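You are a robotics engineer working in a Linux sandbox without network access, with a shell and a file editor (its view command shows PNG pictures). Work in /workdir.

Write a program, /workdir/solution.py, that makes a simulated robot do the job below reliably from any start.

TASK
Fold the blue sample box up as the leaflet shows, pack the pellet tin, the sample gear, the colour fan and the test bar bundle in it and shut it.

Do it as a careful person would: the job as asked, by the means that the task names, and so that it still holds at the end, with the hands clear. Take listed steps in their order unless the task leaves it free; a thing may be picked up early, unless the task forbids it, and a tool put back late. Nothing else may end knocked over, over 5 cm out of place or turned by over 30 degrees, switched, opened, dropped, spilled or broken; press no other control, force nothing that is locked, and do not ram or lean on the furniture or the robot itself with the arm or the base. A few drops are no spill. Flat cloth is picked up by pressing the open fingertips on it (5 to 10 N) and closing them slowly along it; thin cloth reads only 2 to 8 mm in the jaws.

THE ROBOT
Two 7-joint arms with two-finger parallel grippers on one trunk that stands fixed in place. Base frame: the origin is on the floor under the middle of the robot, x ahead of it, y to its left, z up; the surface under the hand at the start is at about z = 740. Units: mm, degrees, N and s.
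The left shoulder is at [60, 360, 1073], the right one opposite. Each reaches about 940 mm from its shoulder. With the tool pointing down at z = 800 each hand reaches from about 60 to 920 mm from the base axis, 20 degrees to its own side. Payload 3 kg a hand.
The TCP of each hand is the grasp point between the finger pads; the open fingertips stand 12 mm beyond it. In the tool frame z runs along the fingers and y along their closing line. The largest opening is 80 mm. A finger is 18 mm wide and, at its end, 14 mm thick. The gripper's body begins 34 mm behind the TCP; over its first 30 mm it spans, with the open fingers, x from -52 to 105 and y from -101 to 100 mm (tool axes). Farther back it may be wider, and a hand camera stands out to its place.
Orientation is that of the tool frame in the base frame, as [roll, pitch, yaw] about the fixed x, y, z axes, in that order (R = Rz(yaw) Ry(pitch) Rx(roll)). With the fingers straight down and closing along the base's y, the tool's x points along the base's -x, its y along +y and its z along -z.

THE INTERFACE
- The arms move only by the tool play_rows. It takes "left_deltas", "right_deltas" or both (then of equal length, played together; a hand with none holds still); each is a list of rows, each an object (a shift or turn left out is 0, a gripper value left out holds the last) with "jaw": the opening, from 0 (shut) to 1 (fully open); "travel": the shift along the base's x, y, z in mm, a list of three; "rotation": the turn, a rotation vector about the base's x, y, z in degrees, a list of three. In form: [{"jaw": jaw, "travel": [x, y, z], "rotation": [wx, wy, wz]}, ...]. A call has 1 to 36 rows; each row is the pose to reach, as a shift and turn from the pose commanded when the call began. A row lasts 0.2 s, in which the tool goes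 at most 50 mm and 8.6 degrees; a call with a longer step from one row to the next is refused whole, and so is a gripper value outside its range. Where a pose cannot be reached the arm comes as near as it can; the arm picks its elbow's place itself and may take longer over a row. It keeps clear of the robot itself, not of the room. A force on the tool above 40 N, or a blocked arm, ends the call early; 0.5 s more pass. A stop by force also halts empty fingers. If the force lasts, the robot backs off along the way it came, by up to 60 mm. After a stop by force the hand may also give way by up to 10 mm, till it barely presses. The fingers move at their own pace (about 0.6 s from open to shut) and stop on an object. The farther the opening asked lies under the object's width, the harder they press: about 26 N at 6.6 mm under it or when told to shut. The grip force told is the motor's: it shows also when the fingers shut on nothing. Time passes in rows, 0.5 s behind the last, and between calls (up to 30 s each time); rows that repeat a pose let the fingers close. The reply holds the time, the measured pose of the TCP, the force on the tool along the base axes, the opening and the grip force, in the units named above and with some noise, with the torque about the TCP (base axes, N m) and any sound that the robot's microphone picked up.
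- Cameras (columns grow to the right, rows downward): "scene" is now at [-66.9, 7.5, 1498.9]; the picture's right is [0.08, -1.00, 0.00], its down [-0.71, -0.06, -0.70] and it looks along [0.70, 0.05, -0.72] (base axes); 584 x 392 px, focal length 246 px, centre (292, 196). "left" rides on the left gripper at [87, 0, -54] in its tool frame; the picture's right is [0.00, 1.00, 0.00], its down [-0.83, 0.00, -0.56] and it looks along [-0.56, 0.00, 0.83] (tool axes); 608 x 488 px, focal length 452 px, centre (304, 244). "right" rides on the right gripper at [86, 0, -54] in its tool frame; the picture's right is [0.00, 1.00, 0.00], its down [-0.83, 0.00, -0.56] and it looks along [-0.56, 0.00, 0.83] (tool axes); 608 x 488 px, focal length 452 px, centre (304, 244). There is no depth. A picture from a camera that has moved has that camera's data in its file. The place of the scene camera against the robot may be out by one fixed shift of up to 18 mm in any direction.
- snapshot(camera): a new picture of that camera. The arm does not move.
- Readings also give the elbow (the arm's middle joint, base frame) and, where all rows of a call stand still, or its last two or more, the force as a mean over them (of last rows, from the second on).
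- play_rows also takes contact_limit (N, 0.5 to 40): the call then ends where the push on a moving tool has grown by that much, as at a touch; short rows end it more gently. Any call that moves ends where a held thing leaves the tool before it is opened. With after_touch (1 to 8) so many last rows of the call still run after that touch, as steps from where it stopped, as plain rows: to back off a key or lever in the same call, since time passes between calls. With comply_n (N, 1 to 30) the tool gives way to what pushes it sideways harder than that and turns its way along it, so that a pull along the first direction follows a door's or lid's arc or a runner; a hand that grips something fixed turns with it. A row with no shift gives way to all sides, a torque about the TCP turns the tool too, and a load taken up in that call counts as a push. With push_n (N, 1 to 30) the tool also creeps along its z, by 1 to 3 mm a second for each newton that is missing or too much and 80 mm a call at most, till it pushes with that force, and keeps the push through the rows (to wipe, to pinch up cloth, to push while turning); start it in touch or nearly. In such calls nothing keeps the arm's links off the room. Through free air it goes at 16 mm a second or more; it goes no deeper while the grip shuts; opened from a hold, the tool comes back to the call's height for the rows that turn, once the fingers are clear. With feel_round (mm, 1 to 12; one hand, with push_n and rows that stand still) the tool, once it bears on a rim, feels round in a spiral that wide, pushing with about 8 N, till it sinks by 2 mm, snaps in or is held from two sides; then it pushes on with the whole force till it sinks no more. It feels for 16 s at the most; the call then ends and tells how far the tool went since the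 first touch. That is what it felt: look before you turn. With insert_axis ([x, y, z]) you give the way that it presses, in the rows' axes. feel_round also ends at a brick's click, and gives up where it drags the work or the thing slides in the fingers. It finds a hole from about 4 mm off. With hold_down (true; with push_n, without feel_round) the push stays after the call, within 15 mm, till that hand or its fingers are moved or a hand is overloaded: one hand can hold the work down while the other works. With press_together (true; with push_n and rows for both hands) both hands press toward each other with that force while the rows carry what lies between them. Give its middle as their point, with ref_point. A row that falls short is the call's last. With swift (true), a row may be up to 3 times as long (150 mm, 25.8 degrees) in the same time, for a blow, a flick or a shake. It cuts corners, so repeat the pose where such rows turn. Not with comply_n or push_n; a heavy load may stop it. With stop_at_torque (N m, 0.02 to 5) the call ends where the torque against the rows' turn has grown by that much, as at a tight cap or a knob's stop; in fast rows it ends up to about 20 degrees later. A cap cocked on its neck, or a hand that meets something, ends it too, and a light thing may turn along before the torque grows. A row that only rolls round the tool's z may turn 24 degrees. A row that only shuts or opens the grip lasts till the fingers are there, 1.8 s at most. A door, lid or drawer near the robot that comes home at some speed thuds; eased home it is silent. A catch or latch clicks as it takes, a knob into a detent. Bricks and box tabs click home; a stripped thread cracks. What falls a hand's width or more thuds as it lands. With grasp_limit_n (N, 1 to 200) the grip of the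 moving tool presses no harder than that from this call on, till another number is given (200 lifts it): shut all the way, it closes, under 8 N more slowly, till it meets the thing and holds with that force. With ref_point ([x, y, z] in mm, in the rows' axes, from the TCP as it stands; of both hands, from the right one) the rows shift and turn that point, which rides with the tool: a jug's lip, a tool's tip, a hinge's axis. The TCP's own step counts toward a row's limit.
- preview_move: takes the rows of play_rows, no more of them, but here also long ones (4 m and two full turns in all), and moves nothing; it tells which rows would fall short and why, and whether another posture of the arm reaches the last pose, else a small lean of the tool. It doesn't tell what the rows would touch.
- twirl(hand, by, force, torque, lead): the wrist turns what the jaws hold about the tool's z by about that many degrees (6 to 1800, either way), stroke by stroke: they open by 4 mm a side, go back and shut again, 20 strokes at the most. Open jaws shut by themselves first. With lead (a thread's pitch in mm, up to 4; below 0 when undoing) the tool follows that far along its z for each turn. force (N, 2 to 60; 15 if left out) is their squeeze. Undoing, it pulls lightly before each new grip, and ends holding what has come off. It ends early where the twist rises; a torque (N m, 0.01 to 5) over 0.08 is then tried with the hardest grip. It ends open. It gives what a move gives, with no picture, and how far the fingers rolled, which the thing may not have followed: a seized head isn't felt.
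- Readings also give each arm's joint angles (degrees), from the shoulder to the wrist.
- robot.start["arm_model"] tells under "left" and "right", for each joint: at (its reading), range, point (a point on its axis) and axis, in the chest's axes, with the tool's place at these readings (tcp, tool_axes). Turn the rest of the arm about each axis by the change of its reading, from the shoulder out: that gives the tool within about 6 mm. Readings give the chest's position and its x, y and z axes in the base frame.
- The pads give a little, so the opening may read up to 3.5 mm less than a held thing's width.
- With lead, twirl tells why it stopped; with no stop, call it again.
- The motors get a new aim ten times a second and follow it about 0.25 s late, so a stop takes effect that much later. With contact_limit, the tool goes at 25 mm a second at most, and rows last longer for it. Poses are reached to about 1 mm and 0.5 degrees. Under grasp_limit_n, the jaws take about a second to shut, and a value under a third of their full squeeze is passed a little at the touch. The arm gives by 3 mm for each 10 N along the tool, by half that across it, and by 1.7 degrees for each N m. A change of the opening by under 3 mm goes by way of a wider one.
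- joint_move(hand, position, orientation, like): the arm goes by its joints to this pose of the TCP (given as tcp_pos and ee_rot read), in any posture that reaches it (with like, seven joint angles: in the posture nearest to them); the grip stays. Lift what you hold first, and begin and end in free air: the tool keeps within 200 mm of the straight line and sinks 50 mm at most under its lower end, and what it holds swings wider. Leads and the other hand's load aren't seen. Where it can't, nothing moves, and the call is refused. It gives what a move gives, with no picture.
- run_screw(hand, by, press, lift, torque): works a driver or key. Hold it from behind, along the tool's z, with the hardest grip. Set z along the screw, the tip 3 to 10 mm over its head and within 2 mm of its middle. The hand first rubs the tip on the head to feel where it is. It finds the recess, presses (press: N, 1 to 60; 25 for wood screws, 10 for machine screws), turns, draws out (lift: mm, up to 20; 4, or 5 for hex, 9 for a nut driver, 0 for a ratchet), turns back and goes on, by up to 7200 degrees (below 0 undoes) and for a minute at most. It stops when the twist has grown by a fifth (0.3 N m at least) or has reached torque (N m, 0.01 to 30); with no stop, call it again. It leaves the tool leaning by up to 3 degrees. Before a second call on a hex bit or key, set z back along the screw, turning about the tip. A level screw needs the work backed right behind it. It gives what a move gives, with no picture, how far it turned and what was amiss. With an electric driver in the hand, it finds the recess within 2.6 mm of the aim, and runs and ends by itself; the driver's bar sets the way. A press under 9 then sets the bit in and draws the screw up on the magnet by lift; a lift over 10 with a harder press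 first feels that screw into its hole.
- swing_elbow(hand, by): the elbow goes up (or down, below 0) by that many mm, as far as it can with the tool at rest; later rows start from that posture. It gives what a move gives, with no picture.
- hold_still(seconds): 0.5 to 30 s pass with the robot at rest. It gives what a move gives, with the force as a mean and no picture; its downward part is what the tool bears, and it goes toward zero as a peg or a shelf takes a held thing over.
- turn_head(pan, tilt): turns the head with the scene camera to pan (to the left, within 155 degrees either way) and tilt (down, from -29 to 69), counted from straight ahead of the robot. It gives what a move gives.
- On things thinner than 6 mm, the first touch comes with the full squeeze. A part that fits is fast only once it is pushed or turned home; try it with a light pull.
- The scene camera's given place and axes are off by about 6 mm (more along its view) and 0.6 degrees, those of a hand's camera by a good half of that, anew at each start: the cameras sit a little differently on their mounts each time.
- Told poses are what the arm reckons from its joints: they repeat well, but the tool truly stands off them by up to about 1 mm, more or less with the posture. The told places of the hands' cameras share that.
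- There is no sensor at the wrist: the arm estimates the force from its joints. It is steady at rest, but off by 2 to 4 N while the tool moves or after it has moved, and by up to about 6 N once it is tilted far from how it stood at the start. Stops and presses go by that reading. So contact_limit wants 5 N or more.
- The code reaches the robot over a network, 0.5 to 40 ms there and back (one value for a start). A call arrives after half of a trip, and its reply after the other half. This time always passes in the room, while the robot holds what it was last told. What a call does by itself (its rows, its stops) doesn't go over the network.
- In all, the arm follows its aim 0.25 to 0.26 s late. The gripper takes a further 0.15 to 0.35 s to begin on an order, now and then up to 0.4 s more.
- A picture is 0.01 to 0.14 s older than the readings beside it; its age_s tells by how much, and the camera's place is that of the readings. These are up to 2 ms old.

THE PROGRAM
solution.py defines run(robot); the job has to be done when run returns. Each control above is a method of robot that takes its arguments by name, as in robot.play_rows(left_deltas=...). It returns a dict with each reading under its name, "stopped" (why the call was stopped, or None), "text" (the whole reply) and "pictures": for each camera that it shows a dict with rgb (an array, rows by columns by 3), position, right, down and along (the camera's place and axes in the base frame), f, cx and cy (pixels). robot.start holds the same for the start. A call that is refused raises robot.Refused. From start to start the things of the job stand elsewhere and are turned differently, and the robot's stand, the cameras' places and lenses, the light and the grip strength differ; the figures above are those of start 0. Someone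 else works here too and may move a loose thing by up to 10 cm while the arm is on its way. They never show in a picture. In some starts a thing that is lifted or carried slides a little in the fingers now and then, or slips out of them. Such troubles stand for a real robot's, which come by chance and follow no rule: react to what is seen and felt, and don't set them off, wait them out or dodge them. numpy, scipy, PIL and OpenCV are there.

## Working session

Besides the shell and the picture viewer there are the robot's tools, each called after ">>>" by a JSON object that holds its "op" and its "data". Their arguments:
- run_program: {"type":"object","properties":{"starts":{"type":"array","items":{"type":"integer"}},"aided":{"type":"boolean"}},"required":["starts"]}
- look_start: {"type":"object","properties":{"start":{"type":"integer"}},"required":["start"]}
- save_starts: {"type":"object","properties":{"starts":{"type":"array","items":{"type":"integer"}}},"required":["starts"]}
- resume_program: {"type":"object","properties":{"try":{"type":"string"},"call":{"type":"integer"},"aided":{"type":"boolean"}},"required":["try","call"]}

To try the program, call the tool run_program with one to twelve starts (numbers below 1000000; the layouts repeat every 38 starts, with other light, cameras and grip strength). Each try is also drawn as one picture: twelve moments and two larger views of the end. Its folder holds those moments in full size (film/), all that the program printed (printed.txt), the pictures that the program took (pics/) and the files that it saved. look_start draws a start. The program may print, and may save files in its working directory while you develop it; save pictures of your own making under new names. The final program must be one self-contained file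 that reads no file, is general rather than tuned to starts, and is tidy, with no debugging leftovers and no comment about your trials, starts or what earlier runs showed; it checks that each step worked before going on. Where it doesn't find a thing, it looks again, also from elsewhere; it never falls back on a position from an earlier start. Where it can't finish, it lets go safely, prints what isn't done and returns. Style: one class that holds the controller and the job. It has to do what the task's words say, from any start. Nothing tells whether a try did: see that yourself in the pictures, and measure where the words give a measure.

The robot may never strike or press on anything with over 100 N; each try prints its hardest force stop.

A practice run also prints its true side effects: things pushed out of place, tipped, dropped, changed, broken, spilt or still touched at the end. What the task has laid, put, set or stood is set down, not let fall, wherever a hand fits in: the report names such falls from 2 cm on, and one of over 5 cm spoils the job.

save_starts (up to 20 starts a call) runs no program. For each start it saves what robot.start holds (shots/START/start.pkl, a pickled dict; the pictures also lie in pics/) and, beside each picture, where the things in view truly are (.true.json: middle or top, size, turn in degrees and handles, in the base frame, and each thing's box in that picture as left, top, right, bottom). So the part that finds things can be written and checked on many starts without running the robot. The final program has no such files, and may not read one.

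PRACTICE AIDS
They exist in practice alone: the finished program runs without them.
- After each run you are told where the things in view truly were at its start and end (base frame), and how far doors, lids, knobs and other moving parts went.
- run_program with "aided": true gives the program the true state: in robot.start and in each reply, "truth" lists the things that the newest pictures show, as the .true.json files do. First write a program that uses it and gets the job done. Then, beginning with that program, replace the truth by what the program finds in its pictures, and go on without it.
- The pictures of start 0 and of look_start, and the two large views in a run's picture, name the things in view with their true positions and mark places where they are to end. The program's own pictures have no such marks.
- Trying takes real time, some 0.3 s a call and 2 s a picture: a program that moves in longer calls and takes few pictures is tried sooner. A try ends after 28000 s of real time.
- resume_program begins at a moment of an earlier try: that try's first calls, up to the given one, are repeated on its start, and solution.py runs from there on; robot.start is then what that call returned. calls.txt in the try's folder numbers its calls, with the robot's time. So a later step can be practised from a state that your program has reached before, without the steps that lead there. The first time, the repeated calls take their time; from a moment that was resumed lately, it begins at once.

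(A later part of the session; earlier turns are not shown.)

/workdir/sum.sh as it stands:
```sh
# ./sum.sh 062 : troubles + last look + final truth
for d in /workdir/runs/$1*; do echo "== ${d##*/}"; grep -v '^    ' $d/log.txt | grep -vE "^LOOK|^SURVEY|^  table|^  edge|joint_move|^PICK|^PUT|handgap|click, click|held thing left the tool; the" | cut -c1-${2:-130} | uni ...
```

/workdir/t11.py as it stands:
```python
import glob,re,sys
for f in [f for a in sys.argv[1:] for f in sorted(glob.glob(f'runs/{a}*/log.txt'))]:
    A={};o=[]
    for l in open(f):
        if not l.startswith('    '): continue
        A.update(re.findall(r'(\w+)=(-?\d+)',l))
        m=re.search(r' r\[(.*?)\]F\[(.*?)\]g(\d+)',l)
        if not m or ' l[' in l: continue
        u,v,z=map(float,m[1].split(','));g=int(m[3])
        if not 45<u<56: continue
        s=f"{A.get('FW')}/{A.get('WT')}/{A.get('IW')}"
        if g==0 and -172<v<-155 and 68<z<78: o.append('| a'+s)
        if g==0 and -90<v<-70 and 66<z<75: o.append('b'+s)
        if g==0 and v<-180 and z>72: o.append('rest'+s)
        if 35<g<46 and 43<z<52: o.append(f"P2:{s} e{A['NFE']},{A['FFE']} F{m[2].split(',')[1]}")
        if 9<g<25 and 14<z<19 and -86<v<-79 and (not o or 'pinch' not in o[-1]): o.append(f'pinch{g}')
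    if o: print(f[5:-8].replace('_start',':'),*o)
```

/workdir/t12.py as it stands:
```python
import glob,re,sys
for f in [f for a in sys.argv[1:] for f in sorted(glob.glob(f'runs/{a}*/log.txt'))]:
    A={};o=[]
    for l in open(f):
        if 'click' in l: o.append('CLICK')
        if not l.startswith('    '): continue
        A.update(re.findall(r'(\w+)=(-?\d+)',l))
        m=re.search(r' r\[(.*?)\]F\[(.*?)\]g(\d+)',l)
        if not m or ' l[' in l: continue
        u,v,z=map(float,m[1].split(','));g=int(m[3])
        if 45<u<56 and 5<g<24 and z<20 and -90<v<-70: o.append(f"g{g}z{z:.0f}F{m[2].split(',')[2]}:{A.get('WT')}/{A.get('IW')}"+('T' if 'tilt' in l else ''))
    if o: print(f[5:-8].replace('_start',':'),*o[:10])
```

```bash
cd /workdir && sed -i 's/|click, click|held thing left the tool; the"/|click, click|^  > .*stopped in row"/' sum.sh; ./sum.sh 068 150 | grep -v "^ NS="; python t11.py 068; python t12.py 068
```

```text
== 068_start39
Interrupted: the colour fan slipped out of the fingers
Interrupted: the sample gear wasn't where it had been seen
Stopped: packing the sample gear didn't work. Not done: packing the sample gear, packing the colour fan, packing the test bar bundle, shutting the lid
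59:/93 69:/92 89:ns/86 108:fs/79 125:ff/71 141:fb/78 159:fw/82 178:fw/94 200:fw/94 220:nw/92 239:fw/89 260:f5/89 277:bw/78 296:/80 319:/57 336:/75 351:/73 365:/73 380:/75 
== 068_start40
The box is folded, packed and shut.
45:/93 56:/89 76:ns/83 95:fs/78 111:ff/72 128:fb/78 146:fw/82 171:fw/83 192:nw/93 211:fw/90 231:f5/89 248:bw/73 267:/72 288:/72 309:/76 329:/71 357:l5/69 
== 068_start44
Interrupted: stopped in row 11 (left hand): the held thing left the tool; the commanded pose is now the measured one
The box is folded, packed and shut.
60:/86 71:/88 91:ns/86 111:fs/81 127:ff/72 143:fb/76 161:fw/83 179:fw/89 199:nw/89 219:fw/85 240:f5/90 257:bw/76 276:/79 297:/78 318:/74 333:/75 354:/72 381:l5/98 
== 068_start47
The box is folded, packed and shut.
61:/93 73:/88 94:ns/86 113:fs/84 129:ff/76 146:fb/82 166:fw/82 185:fw/89 206:nw/90 225:fw/89 245:f6/88 263:bw/76 283:/81 303:/79 325:/82 347:/80 374:l5/98 
== 068_start49
Interrupted: stopped in row 16 (left hand): the force on the tool passed its limit at 40 N (the readings are from after the stop); the commanded pose 
Interrupted: stopped in row 17 (right hand): the force on the tool passed its limit at 40 N (the readings are from after the stop); the commanded pose
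The box is folded, packed and shut.
45:/92 62:/86 73:/85 93:ns/80 112:fs/81 125:fs/79 141:ff/70 158:fb/78 176:fw/86 197:fw/87 217:nw/90 237:fw/90 258:f5/90 275:bw/78 294:/81 316:/78 337:/79 361:/78 388:l5/97 
== 068_start50
The box is folded, packed and shut.
29:/85 39:/87 59:ns/86 79:fs/78 95:ff/71 111:fb/78 129:fw/76 146:fw/83 171:fw/85 191:nw/90 210:fw/88 231:f5/88 248:bw/70 271:/73 310:/75 331:/76 353:/82 381:l5/98 
== 068_start51
Interrupted: stopped in row 12 (right hand): the held thing left the tool; the commanded pose is now the measured one
The box is folded, packed and shut.
46:/92 58:/88 78:ns/87 97:fs/81 113:ff/72 129:fb/81 147:fw/83 166:fw/89 188:fw/86 208:nw/91 228:fw/86 248:f5/87 265:bw/73 284:/72 301:/79 323:/77 344:/75 366:/75 394:l5/80 
== 068_start53
The box is folded, packed and shut.
47:/93 59:/93 79:ns/87 98:fs/80 114:ff/70 131:fb/66 150:fw/82 174:fw/91 194:nw/91 214:fw/88 234:f5/85 251:bw/74 270:/79 292:/77 313:/75 337:/73 365:l5/68 
== 068_start54
Interrupted: stopped in row 21 (left hand): the held thing left the tool; the commanded pose is now the measured one
The box is folded, packed and shut.
61:/92 72:/92 82:/85 102:ns/82 121:fs/80 137:ff/69 153:fb/79 171:fw/84 190:fw/88 209:fw/87 229:nw/92 249:fw/88 269:f4/87 287:bw/79 307:/86 328:/87 344:/84 365:/87 387:/87 414:l4/95 
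== 068_start57
Interrupted: stopped in row 5 (right hand): the force on the tool passed its limit at 40 N (the readings are from after the stop); the commanded pose 
Interrupted: stopped in row 3 (left hand): the force on the tool passed its limit at 40 N (the readings are from after the stop); the commanded pose i
The box is folded, packed and shut.
60:/85 71:/88 90:ns/85 109:fs/77 126:ff/73 142:fb/77 152:fw/81 170:fw/82 197:fw/85 207:nw/87 227:nw/91 247:fw/87 268:f4/89 285:bw/85 304:/79 324:/72 345:/81 366:/75 393:l4/97 
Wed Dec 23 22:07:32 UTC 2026
068:39 | a6/3/None b6/3/None rest6/3/None b6/3/None rest6/3/None | a39/15/8 b91/22/10 rest46/8/1 b46/87/11 rest46/45/3 P2:90/69/6 e96,96 F-1 pinch13
068:40 | a30/21/14 b49/87/9 rest22/44/1 b33/101/9 rest22/52/1 P2:76/87/6 e93,92 F-4 pinch17
068:44 | a31/19/14 b50/86/10 rest22/43/1 b34/99/9 rest22/52/1 P2:83/82/5 e93,93 F-0 pinch12
068:47 | a29/23/14 b50/86/9 rest22/44/1 b34/100/9 rest22/52/1 P2:77/86/6 e92,92 F-1 pinch10
068:49 | a30/21/14 b50/86/9 rest22/44/1 b34/99/9 rest23/52/1 P2:76/87/6 e92,93 F-1 pinch16
068:50 | a4/6/-2 b4/6/-2 rest4/6/-2 b4/6/-2 rest4/6/-2 | a36/19/8 b91/22/8 rest46/9/1 b46/87/11 rest46/44/3 P2:91/65/3 e92,97 F-7 pinch16
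068:51 | a5/4/None b5/4/None rest5/4/None b5/4/None rest5/4/None | a40/15/7 b91/22/10 rest46/8/1 b46/89/12 P2:91/67/6 e100,98 F-7 pinch13
068:53 | a31/21/14 b50/84/9 rest23/43/1 b34/98/9 rest23/51/1 P2:80/82/5 e92,95 F-0 pinch21
068:54 | a5/4/None b5/4/None rest5/4/None b5/4/None rest5/4/None | a38/17/8 b91/24/11 rest46/9/1 b46/88/11 rest46/46/4 P2:91/67/7 e96,96 F-7 pinch10
068:57 | a32/21/13 b56/82/8 rest26/42/1 b39/96/9 rest26/50/1 P2:84/78/5 e93,92 F-4 pinch19
068:39 g13z16F-1:72/102 g9z16F15:72/110 g13z14F-2:70/110 g14z10F24:70/108 g10z15F-10:68/112 g9z10F1:75/106 g13z14F-2:75/104 CLICK g14z8F19:89/90
068:40 g17z16F-1:79/89 g16z16F15:76/93 g21z14F-0:82/84 g13z16F-1:72/101 g11z15F13:69/108 g17z14F-1:75/95 g17z10F25:75/95 g10z15F-4:70/110 g9z11F6:79/102 g13z14F-1:79/100
068:44 g12z15F-0:70/104 g9z15F17:72/108 CLICK g13z12F-1:81/98 g14z8F23:90/90
068:47 g10z15F-2:71/109 g9z14F11:78/102 g13z14F0:78/100 CLICK g14z8F20:90/89
068:49 g16z16F2:78/90 g15z16F21:73/96 g20z14F0:81/86 g10z15F-3:71/109 g9z13F9:78/102 g13z13F0:78/100 CLICK g14z8F22:88/91
068:50 g16z17F-1:78/91 g16z17F16:74/95 g21z14F-1:82/85 g13z15F-3:71/104 g9z12F4:71/109 g16z15F-2:74/98 g16z10F24:74/98 g10z14F-7:70/110 g9z10F4:78/103 g13z14F-2:78/101
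068:51 g13z16F1:73/100 g9z16F17:73/108 g13z13F0:70/108 g14z10F28:70/108 g10z13F-7:67/113 g9z11F7:74/107 g13z14F-1:77/102 CLICK g14z8F22:90/89
068:53 g21z15F-1:93/68 g21z16F16:93/68 g13z15F-1:71/104 g11z15F13:71/107 g14z13F1:71/107 g16z10F26:71/107 g10z14F-4:71/110 g9z10F4:77/103 g13z14F2:77/101 CLICK
068:54 g10z16F2:70/110 g9z15F18:76/104 g13z14F2:76/101 CLICK g14z8F25:90/89
068:57 g19z16F-1:88/76 g19z17F21:85/78 g16z17F-1:78/91 g16z17F19:75/94 g21z14F1:82/84 g13z16F-1:72/101 g13z16F14:70/104 g18z14F-2:77/91 g10z15F-0:76/104 CLICK
```

```bash
cd /workdir && wc -l src/*.py && awk '/^LOOK 296/,/^LOOK 351/' runs/068_start39/log.txt | cut -c1-260 | head -120
```

```text
  126 src/a_head.py
  144 src/b_motion.py
   95 src/d_vision.py
   78 src/e_room.py
   81 src/f_look.py
  176 src/g_items.py
  228 src/h_fold.py
   75 src/i_job.py
 1003 total
LOOK 296 638s 547.8,15.4,3.4 box 0.2,-0.5,-0.1 q0.80 NS=93/89 FS=94/90 NFE=90/90 FFE=94/90 NBE=91/93 FBE=95/92 FW=86/89 WT=82/89 IW=97/90 BW=39/39 FL=59/59 NW=101/96 FWi=101/96
    297 643s l[-137.1,353.6,478.8]F[1,1,1]g80 box 0.2,-0.6,-0.0
    298 646s r[214.4,-301.5,194.4]F[0,1,-2]g80 box 0.2,-0.5,-0.0
    300 648s r[214.6,-300.9,69.5]F[0,0,-2]g68 box 0.2,-0.5,-0.0
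    302 650s r[214.7,-301.3,28.6]F[-0,1,-2]g68 box 0.2,-0.5,-0.0
    304 651s r[213.9,-302.6,24.4]F[-0,1,-2]g68 box 0.2,-0.5,-0.0
    305 653s r[213.7,-302.1,5.0]F[-1,2,-2]g68 box 0.2,-0.5,-0.0
    306 654s r[213.6,-302.1,4.7]F[-1,2,-3]g45 box 0.2,-0.5,-0.0
PICK right g44.8 lean0 306 sample gear 214,-302 true 216,-301,8
    307 662s r[-37.7,-27.1,21.1]F[-0,2,-2]g44 box -22.4,87.3,-2.8 BW=37
    308 662s r[-37.7,-27.1,14.2]F[-1,2,2]g44 box -22.4,87.3,-2.8
    309 664s r[-37.8,-27.2,13.1]F[-0,1,-1]g55 box -22.4,87.3,-2.8
    310 665s r[-38.1,-27.5,92.5]F[-1,2,-2]g55 box -22.4,87.3,-2.8
PUT 311 sample gear -37,-27 true -37,-24,8
    312 670s l[-0.2,290.2,230.5]F[0,0,2]g80 r[0.1,-150.0,230.2]F[0,0,-2]g80 box -22.5,87.3,-2.9
   joint_move right [-21.6, 8.4, 46.8, 125.2, -8.0, 49.3, -63.3] [-10.5, 7.1, 35.4, 125.2, -5.4, 49.1, -65.1]
LOOK 319 671s 520.6,101.9,0.7 box -0.5,-0.7,-0.1 q0.57 NS=92/89 FS=95/90 NFE=90/90 FFE=94/90 NBE=91/93 FBE=95/92 FW=89/89 WT=82/89 IW=97/90 BW=29/37 FL=64/59 NW=120/96 FWi=94/96
    320 678s r[-136.5,-460.4,478.6]F[-1,2,-2]g80 box -0.4,-0.8,-0.1
    321 681s l[-10.1,-112.6,194.4]F[-0,1,2]g80 box -0.5,-0.8,-0.1
    323 685s l[-128.2,258.8,477.9]F[-1,-0,1]g80 r[-136.2,-460.0,478.4]F[0,2,-3]g80 box -0.7,-0.9,-0.2
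    324 686s l[-127.9,258.8,477.8]F[-1,-0,2]g80 r[-136.1,-460.0,478.4]F[0,2,-2]g80 box -0.7,-0.9,-0.2
    328 687s l[-127.9,258.8,477.8]F[-1,-0,2]g80 r[-136.1,-460.0,478.4]F[-0,2,-2]g80 box -0.7,-0.9,-0.2
Interrupted: the sample gear wasn't where it had been seen
    329 693s l[-0.4,290.2,229.7]F[-1,-0,1]g80 r[0.3,-149.5,230.5]F[-1,1,-2]g80 box -0.4,-0.8,-0.1
   joint_move left [0.5, -8.0, -4.5, 142.2, -0.9, 45.9, -92.6] [-14.7, -8.2, 10.7, 142.2, 2.1, 46.0, -94.9]
LOOK 336 694s 520.1,101.8,0.6 box 0.1,-0.8,-0.1 q0.75 NS=93/89 FS=94/90 NFE=90/90 FFE=94/90 NBE=91/93 FBE=95/92 FW=86/89 WT=82/89 IW=97/90 BW=37/37 FL=53/59 NW=134/96 FWi=101/96
    337 701s r[-135.5,-461.2,477.7]F[0,1,-3]g80 box 0.1,-0.8,-0.1
    338 705s l[-9.5,-113.3,193.9]F[-1,1,2]g80 box 0.1,-0.7,0.0
    340 708s l[-127.5,259.2,478.2]F[1,-1,1]g80 r[-135.3,-460.8,477.8]F[0,1,-2]g80 box -0.2,-0.8,-0.1
    341 709s l[-127.1,259.3,478.1]F[1,-1,1]g80 r[-135.2,-460.8,477.8]F[-0,1,-2]g80 box -0.2,-0.8,-0.1
    345 711s l[-127.2,259.3,478.1]F[1,-1,1]g80 r[-135.2,-460.8,477.8]F[-0,1,-2]g80 box -0.2,-0.8,-0.1
Interrupted: the sample gear wasn't where it had been seen
    346 716s l[0.3,289.6,230.0]F[1,1,1]g80 r[-0.3,-150.3,229.4]F[0,1,-1]g80 box 0.1,-0.8,-0.1
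   joint_move left [-4.7, -8.0, 0.9, 142.2, -0.1, 45.9, -93.0] [-17.8, -8.3, 13.9, 142.2, 2.5, 45.9, -95.0]
   joint_move right [18.1, 7.8, 16.3, 122.9, -3.0, 49.6, -54.5] [8.1, 8.4, 26.6, 122.9, -5.0, 49.6, -53.0]
LOOK 351 719s 520.2,102.2,0.6 box -0.0,-1.2,-0.1 q0.73 NS=93/89 FS=94/90 NFE=90/90 FFE=94/90 NBE=91/93 FBE=95/92 FW=86/89 WT=82/89 IW=97/90 BW=37/37 FL=53/59 NW=135/96 FWi=101/96
```

```bash
cd /workdir && cat src/a_head.py src/b_motion.py
```

```text
"""Folds the blue sample box, packs the four samples in it and shuts it.

Places are given in the box's frame: u runs across the blank, away from the robot, v along it toward
the lid, z up from the table. A hand's place is that of the middle between its fingertips.
"""
import re
from contextlib import suppress
from functools import partial
from itertools import product, starmap

import cv2
import numpy as np
from scipy.optimize import least_squares
from scipy.spatial.transform import Rotation

HANDS = ("left", "right")
CAMERAS = ("left", "right", "scene")
SIDE = {"left": 1, "right": -1}
SHOULDER = {"left": np.array([60.0, 360.0]), "right": np.array([60.0, -360.0])}
TABLE = 740.0
TIP = 12.0
UP = np.array([0.0, 0.0, 1.0])
REACH = 770.0
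# Where each hand looks at the box from, and a posture there that leaves the arms room beside each other.
HOME = {"left": np.array([0, 290, 230]), "right": np.array([0, -150, 230])}
POSTURE = {"left": [-15, -6, 22, 138, 3, 46, -82], "right": [-8, 6, 32, 126, -4, 49, -66]}
# The hand behind its fingers as boxes: bounds along the tool's x, its y, and back from the fingertips.
BODY = [(-20, 20, -102, 102, 45, 76), (-32, 32, -102, 102, 76, 112), (-50, 50, -50, 50, 112, 300),
        (-52, -20, -18, 18, 50, 100), (68, 105, -22, 22, 48, 95), (20, 90, -15, 15, 80, 115)]

# Outlines: (distance from the crease, one end, other end).
SIDE_WALL = [(0, -83.3, 83.3), (51, -83.3, 83.3)]
FAR_EAR = [(0, 94.5, 140.5), (38.7, 94.5, 140.5), (59, 94.5, 130.8)]
NEAR_EAR = [(distance, -high, -low) for distance, low, high in FAR_EAR]
WING = [(0, 144, 295.3), (15, 149.3, 289.4), (29, 165.2, 283.8), (43.1, 191.4, 278.2)]
# Panel: parent, outward direction in the flat blank, the crease's distance from the floor's middle, outline.
PANELS = {
    "floor": (None, (0, 1), -86.5, [(0, -91.5, 91.5), (173, -91.5, 91.5)]),
    "far side": ("floor", (1, 0), 91.5, SIDE_WALL),
    "near side": ("floor", (-1, 0), 91.5, SIDE_WALL),
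    "far front ear": ("far side", (0, -1), 83.3, FAR_EAR),
    "far back ear": ("far side", (0, 1), 83.3, FAR_EAR),
    "near front ear": ("near side", (0, -1), 83.3, NEAR_EAR),
    "near back ear": ("near side", (0, 1), 83.3, NEAR_EAR),
    "front wall": ("floor", (0, -1), 86.5, [(0, -91.5, 91.5), (50.9, -91.5, 91.5)]),
    "wall top": ("front wall", (0, -1), 137.4, [(0, -88.5, 88.5), (6.8, -88.5, 88.5)]),
    "inner wall": ("wall top", (0, -1), 144.2, [(0, -88.5, 88.5), (48.6, -86, 86)]),
    "back wall": ("floor", (0, 1), 86.5, [(0, -91.5, 91.5), (51.2, -91.5, 91.5)]),
    "lid": ("back wall", (0, 1), 137.7, [(0, -87, 87), (163, -87, 87)]),
    "far wing": ("lid", (1, 0), 87, WING),
    "near wing": ("lid", (-1, 0), 87, WING),
    "flap": ("lid", (0, 1), 300.7, [(0, -82.8, 82.8), (43.7, -70.7, 70.7)]),
}
ROLLED = ("front wall", "wall top", "inner wall")
LOCKED = (90, 82, 97)
# The least angle at which each crease has to rest for the later steps to work.
ENOUGH = {"far side": 86, "near side": 86, "far front ear": 70, "near front ear": 70, "far back ear": 70,
          "near back ear": 70, "front wall": 80, "far wing": 89, "near wing": 89, "flap": 48, "back wall": 27}
# Sample: length, width where it is gripped, height at which its colour shows.
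ITEMS = {"pellet tin": (46, 48, 18), "sample gear": (46, 46, 16),
         "colour fan": (70, 34, 15), "test bar bundle": (75, 12, 8)}
BERTHS = {"pellet tin": (-38, 30), "sample gear": (-38, -27), "colour fan": (31, -28), "test bar bundle": (31, 24)}
# The leaflet's lean, its dark drawings as ellipses on its face, and points on its face and stand.
SLOPE = 35.0
DRAWINGS = [(-101, 54, 34, 34), (100, 59, 41, 30), (-155, 153, 40, 22), (150, 226, 42, 14)]
LEAFLET = np.array([(8 + 0.7 * z, y, z) for z in range(0, 266, 22) for y in range(-210, 211, 15)]
                   + [(x, y, z) for z in range(0, 266, 22) for y in (-210, 210) for x in range(200, int(0.7 * z), -20)])


def cos(angle):
    return np.cos(np.radians(angle))


def sin(angle):
    return np.sin(np.radians(angle))


def turn(x=0.0, y=0.0, z=0.0):
    return Rotation.from_rotvec([x, y, z], degrees=True).as_matrix()


def stance(yaw=0.0, lean_u=0.0, lean_v=0.0):
    """Axes of a hand that points down. At yaw 0 its camera faces the robot's side; a lean tips its top that way."""
    return turn(-lean_v, lean_u) @ turn(z=yaw) @ np.diag([-1.0, 1.0, -1.0])


def foremost(axes, direction, gap=0.0):
    """The offset from the middle between the fingertips to their part that lies foremost along direction."""
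    along = np.array(direction, float) @ axes[:, :2]
    return axes[:, :2] @ (np.sign(along) * (np.abs(along) > 0.2) * [8.7, 14 + gap / 2])


def sag(axes, gap=0.0):
    """How far the fingertips' lowest corner lies under the middle between them."""
    return np.abs(axes[2, :2]) @ [8.7, 14 + gap / 2]


def placed(points, pose):
    """Base coordinates of points on a thing that lies on the table at pose (x, y, yaw)."""
    return np.asarray(points, float) @ turn(z=pose[2]).T + [pose[0], pose[1], TABLE]


def within(points, pose):
    return (np.asarray(points, float) - [pose[0], pose[1], TABLE]) @ turn(z=pose[2])


def shape(angles):
    """Corners of both faces of each panel, for these crease angles."""
    frames, faces = {None: (np.eye(3), 1.5 * UP)}, {}
    for name, (parent, out, crease, outline) in PANELS.items():
        out, along = np.array([*out, 0.0]), np.abs([out[1], out[0], 0.0])
        axes, shift = frames[parent]
        fold = turn(angles[name] * out[1], -angles[name] * out[0])
        axes, shift = frames[name] = axes @ fold, shift + crease * axes @ (out - fold @ out)
        ring = np.array([(d, a) for d, a, _ in outline] + [(d, b) for d, _, b in outline[::-1]])
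        middle = ((ring + [crease, 0]) @ [out, along]) @ axes.T + shift
        faces[name] = np.array([middle + 1.5 * axes[:, 2], middle - 1.5 * axes[:, 2]])
    return faces


def sample(image, pixels):
    """The image's values at an array (rows, columns, 2) of pixel places; zero outside it."""
    pixels = pixels.astype(np.float32)
    return cv2.remap(image, pixels[..., 0], pixels[..., 1], cv2.INTER_LINEAR)


class BoxPacker:
    """The controller and the job. A step that doesn't go as planned raises RuntimeError."""

    def __init__(self, robot):
        self.robot, self.reading = robot, robot.start
        self.aim = {hand: self.measured(hand) for hand in HANDS}
        self.gap = dict.fromkeys(HANDS, 80.0)
        self.carrier = self.origin = None
        self.finished, self.clicks = True, 0
        self.white = {camera: np.ones(3) for camera in CAMERAS}
        self.mounts = {camera: np.zeros(6) for camera in CAMERAS}
        self.pose = np.array([600.0, 0.0, 0.0])
        self.angles = dict.fromkeys(PANELS, 0.0)
        self.crease = -86.5
        self.table = self.leaflet = self.workplace = None
        self.items = {}

    # Moving

    def measured(self, hand):
        axes = Rotation.from_euler("xyz", self.reading[hand + "_ee_rot"], degrees=True).as_matrix()
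        return np.array(self.reading[hand + "_tcp_pos"], float), axes

    def tip(self, hand, aimed=False):
        place, axes = self.aim[hand] if aimed else self.measured(hand)
        return within(place + TIP * axes[:, 2], self.pose)

    def overreach(self, hand, tip, axes):
        return max(0.0, np.linalg.norm(placed(tip - 220 * axes[:, 2], self.pose)[:2] - SHOULDER[hand]) - REACH)

    def play(self, rows, **options):
        """Plays rows of (TCP, axes, gap), given in the base frame."""
        while any(rows.values()):
            deltas = {hand + "_deltas": [
                {"travel": (place - self.aim[hand][0]).tolist(), "jaw": float(np.clip(gap / 80, 0, 1)),
                 "rotation": Rotation.from_matrix(axes @ self.aim[hand][1].T).as_rotvec(degrees=True).tolist()}
                for place, axes, gap in rows[hand][:36]] for hand in rows}
            self.reading = self.robot.play_rows(**deltas, **options)
            self.clicks += self.reading["text"].count("click")
            stop = self.reading["stopped"] or ("out of reach" if "out of reach" in self.reading["text"] else "")
            done = int(re.search(r"row (\d+)|$", stop).group(1) or 1) if stop else 36
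            for hand in rows:
                *self.aim[hand], self.gap[hand] = rows[hand][:done][-1]
            if stop:
                self.aim = {hand: self.measured(hand) for hand in HANDS}
                if self.carrier or "left the tool" not in stop:
                    raise RuntimeError(stop)
            rows = {hand: rows[hand][done - bool(stop):] for hand in rows}

    def move(self, ways, speed=200.0, dwell=0, **options):
        """Moves each hand through its waypoints (tip, stance, gap); what a waypoint leaves out stays as it is."""
        rows = {hand: [(*self.aim[hand], self.gap[hand])] for hand in ways}
        for waypoints in zip(*ways.values()):
            legs, count = {}, 1
            for hand, waypoint in zip(ways, waypoints):
                place, axes, gap = rows[hand][-1]
                tip, new_axes, new_gap = (*waypoint, None, None)[:3]
                new_axes = axes if new_axes is None else turn(z=self.pose[2]) @ new_axes
                shift = placed(tip, self.pose) - TIP * new_axes[:, 2] - place
                swing = Rotation.from_matrix(new_axes @ axes.T).as_rotvec(degrees=True)
                legs[hand] = shift, swing, 0 if new_gap is None else new_gap - gap
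                count = max(count, np.ceil(np.linalg.norm(shift) * 5 / speed), np.ceil(np.linalg.norm(swing) / 7.5))
            for hand, (shift, swing, opening) in legs.items():
                place, axes, gap = rows[hand][-1]
                rows[hand] += [(place + part * shift, turn(*part * swing) @ axes, gap + part * opening)
                               for part in np.arange(1, count + 1) / count]
        self.play({hand: way[1:] + way[-1:] * dwell for hand, way in rows.items()}, **options)

    def go(self, hand, *waypoints, **options):
        self.move({hand: waypoints}, **options)

    def wait(self, seconds):
        self.reading = self.robot.hold_still(seconds=seconds)

    def ease(self, hands):
        """Slowly takes the load off those of the hands that press on something."""
        self.move({hand: [(self.tip(hand),)] for hand in hands
                   if np.linalg.norm(self.tip(hand) - self.tip(hand, True)) > 3}, speed=25)

    def hop(self, targets, height=80.0):
        """Takes hands to their targets by way of this height. Each turns where it is farther from the other."""
        self.ease(targets)
        ways = {}
        for hand, (tip, axes, gap) in targets.items():
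            here, there = np.maximum([self.tip(hand, True), tip], [-np.inf, -np.inf, height])
            if len(targets) == 1:
                ways[hand] = [(here,), (there, axes, gap), (tip,)]
            elif here[2] >= there[2]:
                ways[hand] = [(here,), ([there[0], here[1], min(here[2], 280)], axes, gap), (there,), (tip,)]
            else:
                ways[hand] = [(here,), ([here[0], *there[1:]],), (there, axes, gap), (tip,)]
        self.move(ways, dwell=1)
        self.aim.update({hand: self.measured(hand) for hand in targets})

    def home(self):
        """Takes both hands to where they overlook the box."""
        top = max(corners[..., 2].max() for corners in shape(self.angles).values())
        self.hop({hand: (HOME[hand] - [1.5 * self.overreach(hand, HOME[hand], stance()), 0, 0],
                         stance(-90 * SIDE[hand]), 80) for hand in HANDS}, np.clip(top + 30, 110, 225))
        for hand in HANDS:
            if abs(self.reading[hand + "_joint angles"][2] - POSTURE[hand][2]) > 14:
                with suppress(self.robot.Refused):
                    self.reading = self.robot.joint_move(hand=hand, position=self.reading[hand + "_tcp_pos"],
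                                                         orientation=self.reading[hand + "_ee_rot"], like=POSTURE[hand])
                    self.aim[hand] = self.measured(hand)

    def stand_by(self, *hands):
        """Raises hands to their own sides, out of the head camera's view of the table."""
        self.ease(hands)
        self.move({hand: [(np.maximum(self.tip(hand, True), [-np.inf, -np.inf, 240]),),
                          (within([390, 360 * SIDE[hand], TABLE + 478], self.pose), stance(-self.pose[2]), 80)]
                   for hand in hands}, dwell=1)

    def give(self, hand, force):
        """How far beyond a contact the yielding arm has to aim to press with this force."""
        outward = np.r_[self.aim[hand][0][:2] - SHOULDER[hand], 0] @ turn(z=self.pose[2])
        soft = 0.6 * outward / np.linalg.norm(outward) + 0.8 * UP
        return 0.28 * np.array(force, float) + 0.3 * soft * (soft @ force)

    def hold(self, hand, spot, axes, gap, force, other=None):
        """Presses the card down at spot with one hand, while the other, if given, goes to its waypoint."""
        spot = np.array(spot, float) + UP * sag(axes, gap)
        self.hop({each: (spot + 5 * UP, axes, gap) if each == hand else other
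                  for each in (HANDS if other else [hand])}, max(85, spot[2] + 30))
        self.go(hand, (spot - UP,), (spot + self.give(hand, 0.7 * force[2] * UP),), speed=15, dwell=2)
        sunk = spot[2] - self.tip(hand)[2]
        if not -2.5 < sunk < 4.2:
            raise RuntimeError("the card isn't where the holding hand came down")
        self.go(hand, (spot - sunk * UP + self.give(hand, force),), speed=15)

    def feel_table(self, hand, level):
        """Touches what lies under the fingertips, known to be this high; gives their reading for the table top."""
        self.go(hand, ([*self.tip(hand, True)[:2], level + sag(self.aim[hand][1]) - 2.6],), speed=12, dwell=1)
        return self.tip(hand)[2] - level

    def feel_edge(self, hand, waypoint, inward):
        """Moves a finger against a card edge that it should meet at the waypoint; gives how much farther in it is."""
        self.aim[hand] = self.measured(hand)
        for depth in (2.5, 5, 7.5, 10):
            self.go(hand, (waypoint[0] + depth * inward, *waypoint[1:]), speed=12)
            if (self.tip(hand, True) - self.tip(hand)) @ inward > 1.7:
                return (self.tip(hand) - waypoint[0]) @ inward
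        raise RuntimeError("the finger didn't meet the card's edge")
```

```bash
cd /workdir && cat src/g_items.py src/i_job.py
```

```text
    # Handling the samples

    def spot(self, name):
        return within([*self.items[name][:2], TABLE], self.pose)

    def inside(self, name):
        return name in self.items and self.angles["front wall"] > 70 and (np.abs(self.spot(name)[:2]) < 85).all()

    def packed(self, name):
        return self.inside(name) and np.linalg.norm(self.spot(name)[:2] - BERTHS[name]) < 12

    def obstacles(self, but):
        """Points on the box, the leaflet and the other samples."""
        points = [within(placed(LEAFLET, self.leaflet), self.pose)]
        for corners in (faces.mean(0) for faces in shape(self.angles).values()):
            for low, high in zip(corners, np.roll(corners, 1, axis=0)):
                edge = np.linspace(low, high, 1 + int(np.linalg.norm(high - low) / 12), endpoint=False)
                points.extend(np.linspace(edge, corners.mean(0), 4, endpoint=False))
        for name in self.items.keys() - {but}:
            length, width, _ = ITEMS[name]
            outline = [(length * cos(a) / 1.8, max(width, 20) * sin(a) / 1.8, 19) for a in range(0, 360, 20)]
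            points.append(within(placed(outline, self.items[name]), self.pose))
        points = np.concatenate(points)
        return points[points[:, 2] > 4]

    @staticmethod
    def clearance(points, tip, axes, gap, load=None):
        """The distance of a hand, and of the sample in it, from the nearest of the points."""
        boxes = BODY + [(-9, 9, -gap / 2 - 15, gap / 2 + 15, 0, 22), (-12, 12, -gap / 2 - 24, gap / 2 + 24, 22, 45)]
        if load:
            boxes.append((-ITEMS[load][0] / 2, ITEMS[load][0] / 2, -gap / 2, gap / 2, -4, 15))
        boxes, local = np.array(boxes), ((points - tip) @ axes * [1, 1, -1])[:, None]
        return np.linalg.norm(np.maximum(boxes[:, ::2] - local, local - boxes[:, 1::2]).clip(0), axis=2).min()

    def wrist_yaw(self, hand, yaw):
        """This yaw or the opposite one, whichever suits the hand's wrist."""
        low = -90 - 45 * SIDE[hand] - self.pose[2]
        return low + np.clip((yaw - low) % 180, 2, 178)

    def choose_grasp(self, name, hands, present=None):
        """The hand, tip, stance and gap that take the sample with most room and least lean."""
        length, width, _ = ITEMS[name]
        points, gap, lie = self.obstacles(name), width + 22, self.items[name][2] - self.pose[2]
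        holds = [(yaw, 0, 0) for yaw in range(0, 180, 15)]
        if length > 1.5 * width:
            holds = list(product([lie], (0, -18, 18), (0, -24, 24)))
        grasps = []
        for hand, (yaw, askew, offset), (lean, rise) in product(hands, holds, ((0, 0), (0, 6), (8, 0), (16, 0), (24, 0))):
            toward = within([*SHOULDER[hand], TABLE], self.pose) - self.spot(name)
            yaw = self.wrist_yaw(hand, yaw + askew)
            axes = stance(yaw, *lean * toward[:2] / np.linalg.norm(toward))
            level = 13 if self.inside(name) else 4.5 + rise + sag(axes, width)
            tip = self.spot(name) + [offset * cos(lie), offset * sin(lie), level]
            room = min(self.clearance(points, tip + back, axes, gap)
                       for back in (0, 50 * UP, 100 * UP, -65 * axes[:, 2], -130 * axes[:, 2]))
            uneven = max(0, abs(axes[2, 1]) * (14 + width) - 6)
            cost = (lean / 2 + 2.5 * rise + abs(askew) / 1.5 + abs(offset) / 2 + 15 * uneven
                    + self.overreach(hand, tip, axes) + np.linalg.norm(toward) / 30
                    + abs(yaw + 30 * SIDE[hand]) / 60 - 12 * np.sqrt(min(room, 20)))
            cost += 0 if present is None else 8 * np.abs(axes - present[1]).max() + np.linalg.norm(tip - present[0]) / 9
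            grasps.append((cost, hand, tip, axes, gap))
        return min(grasps, key=lambda grasp: grasp[0])[1:]

    def pick(self, name):
        """Looks at the sample from close by until it lies where expected, then grips it."""
        if name not in self.items:
            self.seek(name)
        hand, tip, axes, gap = self.choose_grasp(name, HANDS)
        self.stand_by(*(other for other in HANDS if other != hand))
        still = False
        for attempt, height in enumerate((190, 65, 24) * 3):
            self.hop({hand: (tip - height * axes[:, 2], axes, 80 if height > 100 else gap)}, 0 if still else 280)
            found = self.detect(self.shoot(hand)[0], name, self.items[name], 150)
            if found is not None:
                self.items[name], before = found, (tip, axes)
                _, tip, axes, gap = self.choose_grasp(name, [hand], before)
                still = np.linalg.norm(tip - before[0]) < 7 and np.abs(axes - before[1]).max() < 0.2
                if still and attempt > 1:
                    break
            elif height > 100:
                self.seek(name)
                raise RuntimeError(f"the {name} wasn't where it had been seen")
        self.go(hand, (tip + 20 * UP, axes, gap), speed=100)
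        self.go(hand, (tip,), contact_limit=10)
        self.go(hand, (tip, axes, 0), dwell=2)
        if not -7 < self.reading[hand + "_gripper_width"] - ITEMS[name][1] < 9:
            self.let_go(hand)
            raise RuntimeError(f"the fingers missed the {name}")
        return hand, axes

    def let_go(self, hand):
        self.carrier = None
        tip = self.tip(hand, True)
        self.go(hand, (tip, None, min(80, self.reading[hand + "_gripper_width"] + 11)), dwell=2)
        self.go(hand, (tip + 20 * UP,), (tip + 80 * UP,), speed=100)

    def carry(self, hand, name, axes, goal, goal_axes):
        """Takes the gripped sample to the goal by the lowest free way and sets it down there."""
        points, start, width = self.obstacles(name), self.tip(hand, True), ITEMS[name][1]
        swing = Rotation.from_matrix(goal_axes @ axes.T).as_rotvec(degrees=True)
        routes = [[start, (start + goal) / 2, goal]]
        routes += [[start, (u, max(start[1], 340), 0), (u, v, 0), (u - 60, v - 70, 0), goal]
                   for u, v in product((175, 208, 225), (130, 170))]
        ways = []
        for route in routes:
            way = []
            for leg, (here, there) in enumerate(zip(route, route[1:])):
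                for part in np.linspace(0, 1, 2 + int(np.linalg.norm(np.subtract(there, here)) / 18)):
                    tip = (here + part * np.subtract(there, here)) * [1, 1, 0]
                    turned = turn(*swing * (1 if leg else part)) @ axes
                    height = next((z for z in (22, 32, 48, 66, 85, 110, 140, 170, 200, 240)
                                   if self.clearance(points, tip + z * UP, turned, width, name) > 8), 290)
                    way.append((tip + height * UP, turned))
            ways.append(way)
        way = min(ways, key=lambda w: sum(tip[2] ** 2 + 2000 * self.overreach(hand, tip, a) for tip, a in w))
        heights = [tip[2] for tip, _ in way]
        way = [([*tip[:2], max(heights[max(0, i - 1):i + 2])], turned) for i, (tip, turned) in enumerate(way)]
        self.carrier, self.origin = hand, (name, start, axes)
        self.go(hand, *way, (goal + 8 * UP,), speed=110)
        if self.reading[hand + "_gripper_width"] < 0.6 * width:
            raise RuntimeError(f"the {name} slipped out of the fingers")
        with suppress(RuntimeError):
            self.go(hand, (goal,), contact_limit=10)
        self.let_go(hand)
        self.items[name] = np.r_[placed(goal, self.pose)[:2], np.degrees(np.arctan2(*self.aim[hand][1][1::-1, 0]))]
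        found = self.detect(self.shoot(hand)[0], name, self.items[name], 100)
        if found is None:
            self.seek(name)
        else:
            self.items[name] = found

    def hindrance(self, places):
        """How far samples at these places reach into the room needed to move the blank and to fold it."""
        def depth(pose, low, high):
            spots = within(np.c_[places, np.zeros(len(places))], pose)[:, :2]
            beyond = np.maximum(low - spots, spots - high)
            return 42 - np.linalg.norm(beyond.clip(0), axis=1) - beyond.max(1).clip(None, 0)

        poses = [self.pose] if self.staged() else np.linspace(self.pose, self.workplace, 6)
        return np.max([depth(pose, (-165, -225), (165, 370)) for pose in poses]
                      + [depth(poses[-1], (-30, -280), (70, 455))], axis=0)

    def park(self, name, hand, axes):
        """Sets the gripped sample down on a free part of the table, out of the way and in easy reach."""
        places = np.array(list(product(*(np.arange(low + 55, high - 55, 12) for low, high in self.table.T))))
        others = np.array([pose[:2] for other, pose in self.items.items() if other != name])
        leaflet = placed(LEAFLET[LEAFLET[:, 2] == 0], self.leaflet)[:, :2]
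        faults = [self.hindrance(places) + 25, np.linalg.norm(places - SHOULDER[hand], axis=1) - REACH + 30,
                  110 - np.linalg.norm(places[:, None] - others, axis=2).min(1),
                  130 - np.linalg.norm(places[:, None] - leaflet, axis=2).min(1),
                  (90 - np.minimum(places - self.table[0], self.table[1] - places).min(1)) / 4]
        place = places[np.argmin(12 * np.clip(faults, 0, None).sum(0) + np.hypot(*(places - self.items[name][:2]).T))]
        self.carry(hand, name, axes, within([*place, TABLE + self.tip(hand, True)[2] + 0.5], self.pose), axes)

    def in_the_way(self):
        return [name for name, pose in self.items.items()
                if not self.inside(name) and self.hindrance(pose[None, :2])[0] > 0]

    def make_room(self):
        for _ in range(5):
            if not self.in_the_way():
                return
            for name in self.in_the_way():
                self.attempt(lambda: self.park(name, *self.pick(name)))
            self.look()
        raise RuntimeError("the samples couldn't be moved out of the way")

    def pack(self, name):
        hand, axes = self.pick(name)
        if -axes[2, 2] < cos(4) or np.linalg.norm((self.tip(hand) - self.spot(name))[:2]) > 10:
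            self.park(name, hand, axes)
            hand, axes = self.pick(name)
        length, width, _ = ITEMS[name]
        yaw = 0 if length > 1.5 * width else -90 * SIDE[hand]
        self.carry(hand, name, axes, np.array([*BERTHS[name], 13.0]), stance(yaw))

    # The job

    def steps(self):
        """Each step's name, its action, the creases that it changes and the test of its success."""
        def creasing(name, action, *creases, flexed=()):
            return name, action, creases + flexed, lambda: self.finished and all(
                self.angles[crease] >= ENOUGH[crease] for crease in creases)

        return [
            ("moving the blank", self.stage, (), self.staged),
            creasing("folding the near side", self.fold_near_side, "near side",
                     flexed=("near front ear", "near back ear")),
            creasing("folding the far side", self.fold_far_side, "far side", flexed=("far front ear", "far back ear")),
            creasing("folding the front ears", partial(self.fold_ears, -1), "far front ear", "near front ear"),
            creasing("folding the back ears", partial(self.fold_ears, 1), "far back ear", "near back ear"),
            ("raising the front wall", self.raise_front, ("front wall",), lambda: self.rolled() > 38),
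            ("locking the front wall", self.lock_front, ("front wall",), self.locked),
            creasing("folding the near wing", self.fold_near_wing, "near wing"),
            creasing("folding the far wing", self.fold_far_wing, "far wing"),
            creasing("folding the flap", self.fold_flap, "flap"),
            creasing("folding the back wall", self.raise_back, "back wall"),
            *[(f"packing the {name}", partial(self.pack, name), (), partial(self.packed, name)) for name in ITEMS],
            ("shutting the lid", self.shut, ("lid",), lambda: self.angles["back wall"] + self.angles["lid"] > 174),
        ]

    def attempt(self, action):
        """Runs an action; if it is cut short, frees the hands so that it can be tried again."""
        try:
            action()
            self.finished = True
        except (RuntimeError, self.robot.Refused) as trouble:
            print("Interrupted:", trouble)
            self.finished = False
            for hand in HANDS:
                with suppress(RuntimeError):
                    self.unload(hand)

    def unload(self, hand):
        """Opens a hand that grips something; a sample goes back to where it was taken from first."""
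        gripping = self.reading[hand + "_gripper_width"] > self.gap[hand] + 1
        if hand == self.carrier:
            self.carrier, (name, tip, axes) = None, self.origin
            if self.reading[hand + "_gripper_width"] < 6:
                self.items[name][:2] = self.measured(hand)[0][:2]
            else:
                with suppress(RuntimeError):
                    self.hop({hand: (tip + 25 * UP, axes, 0)}, 240)
                    self.go(hand, (tip,), contact_limit=10)
        if gripping:
            self.let_go(hand)

    def work(self):
        steps = self.steps()
        try:
            self.survey()
            while steps:
                name, action, creases, done = steps[0]
                for _ in range(5):
                    if done():
                        break
                    if not name.startswith("packing"):
                        self.make_room()
                    self.attempt(action)
                    self.look(*creases)
                if not done():
                    raise RuntimeError(f"{name} didn't work")
                steps.pop(0)
            print("The box is folded, packed and shut.")
        except (RuntimeError, self.robot.Refused) as trouble:
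            print(f"Stopped: {trouble}. Not done: {', '.join(step[0] for step in steps)}.")
        self.attempt(partial(self.stand_by, *HANDS))


def run(robot):
    BoxPacker(robot).work()
```

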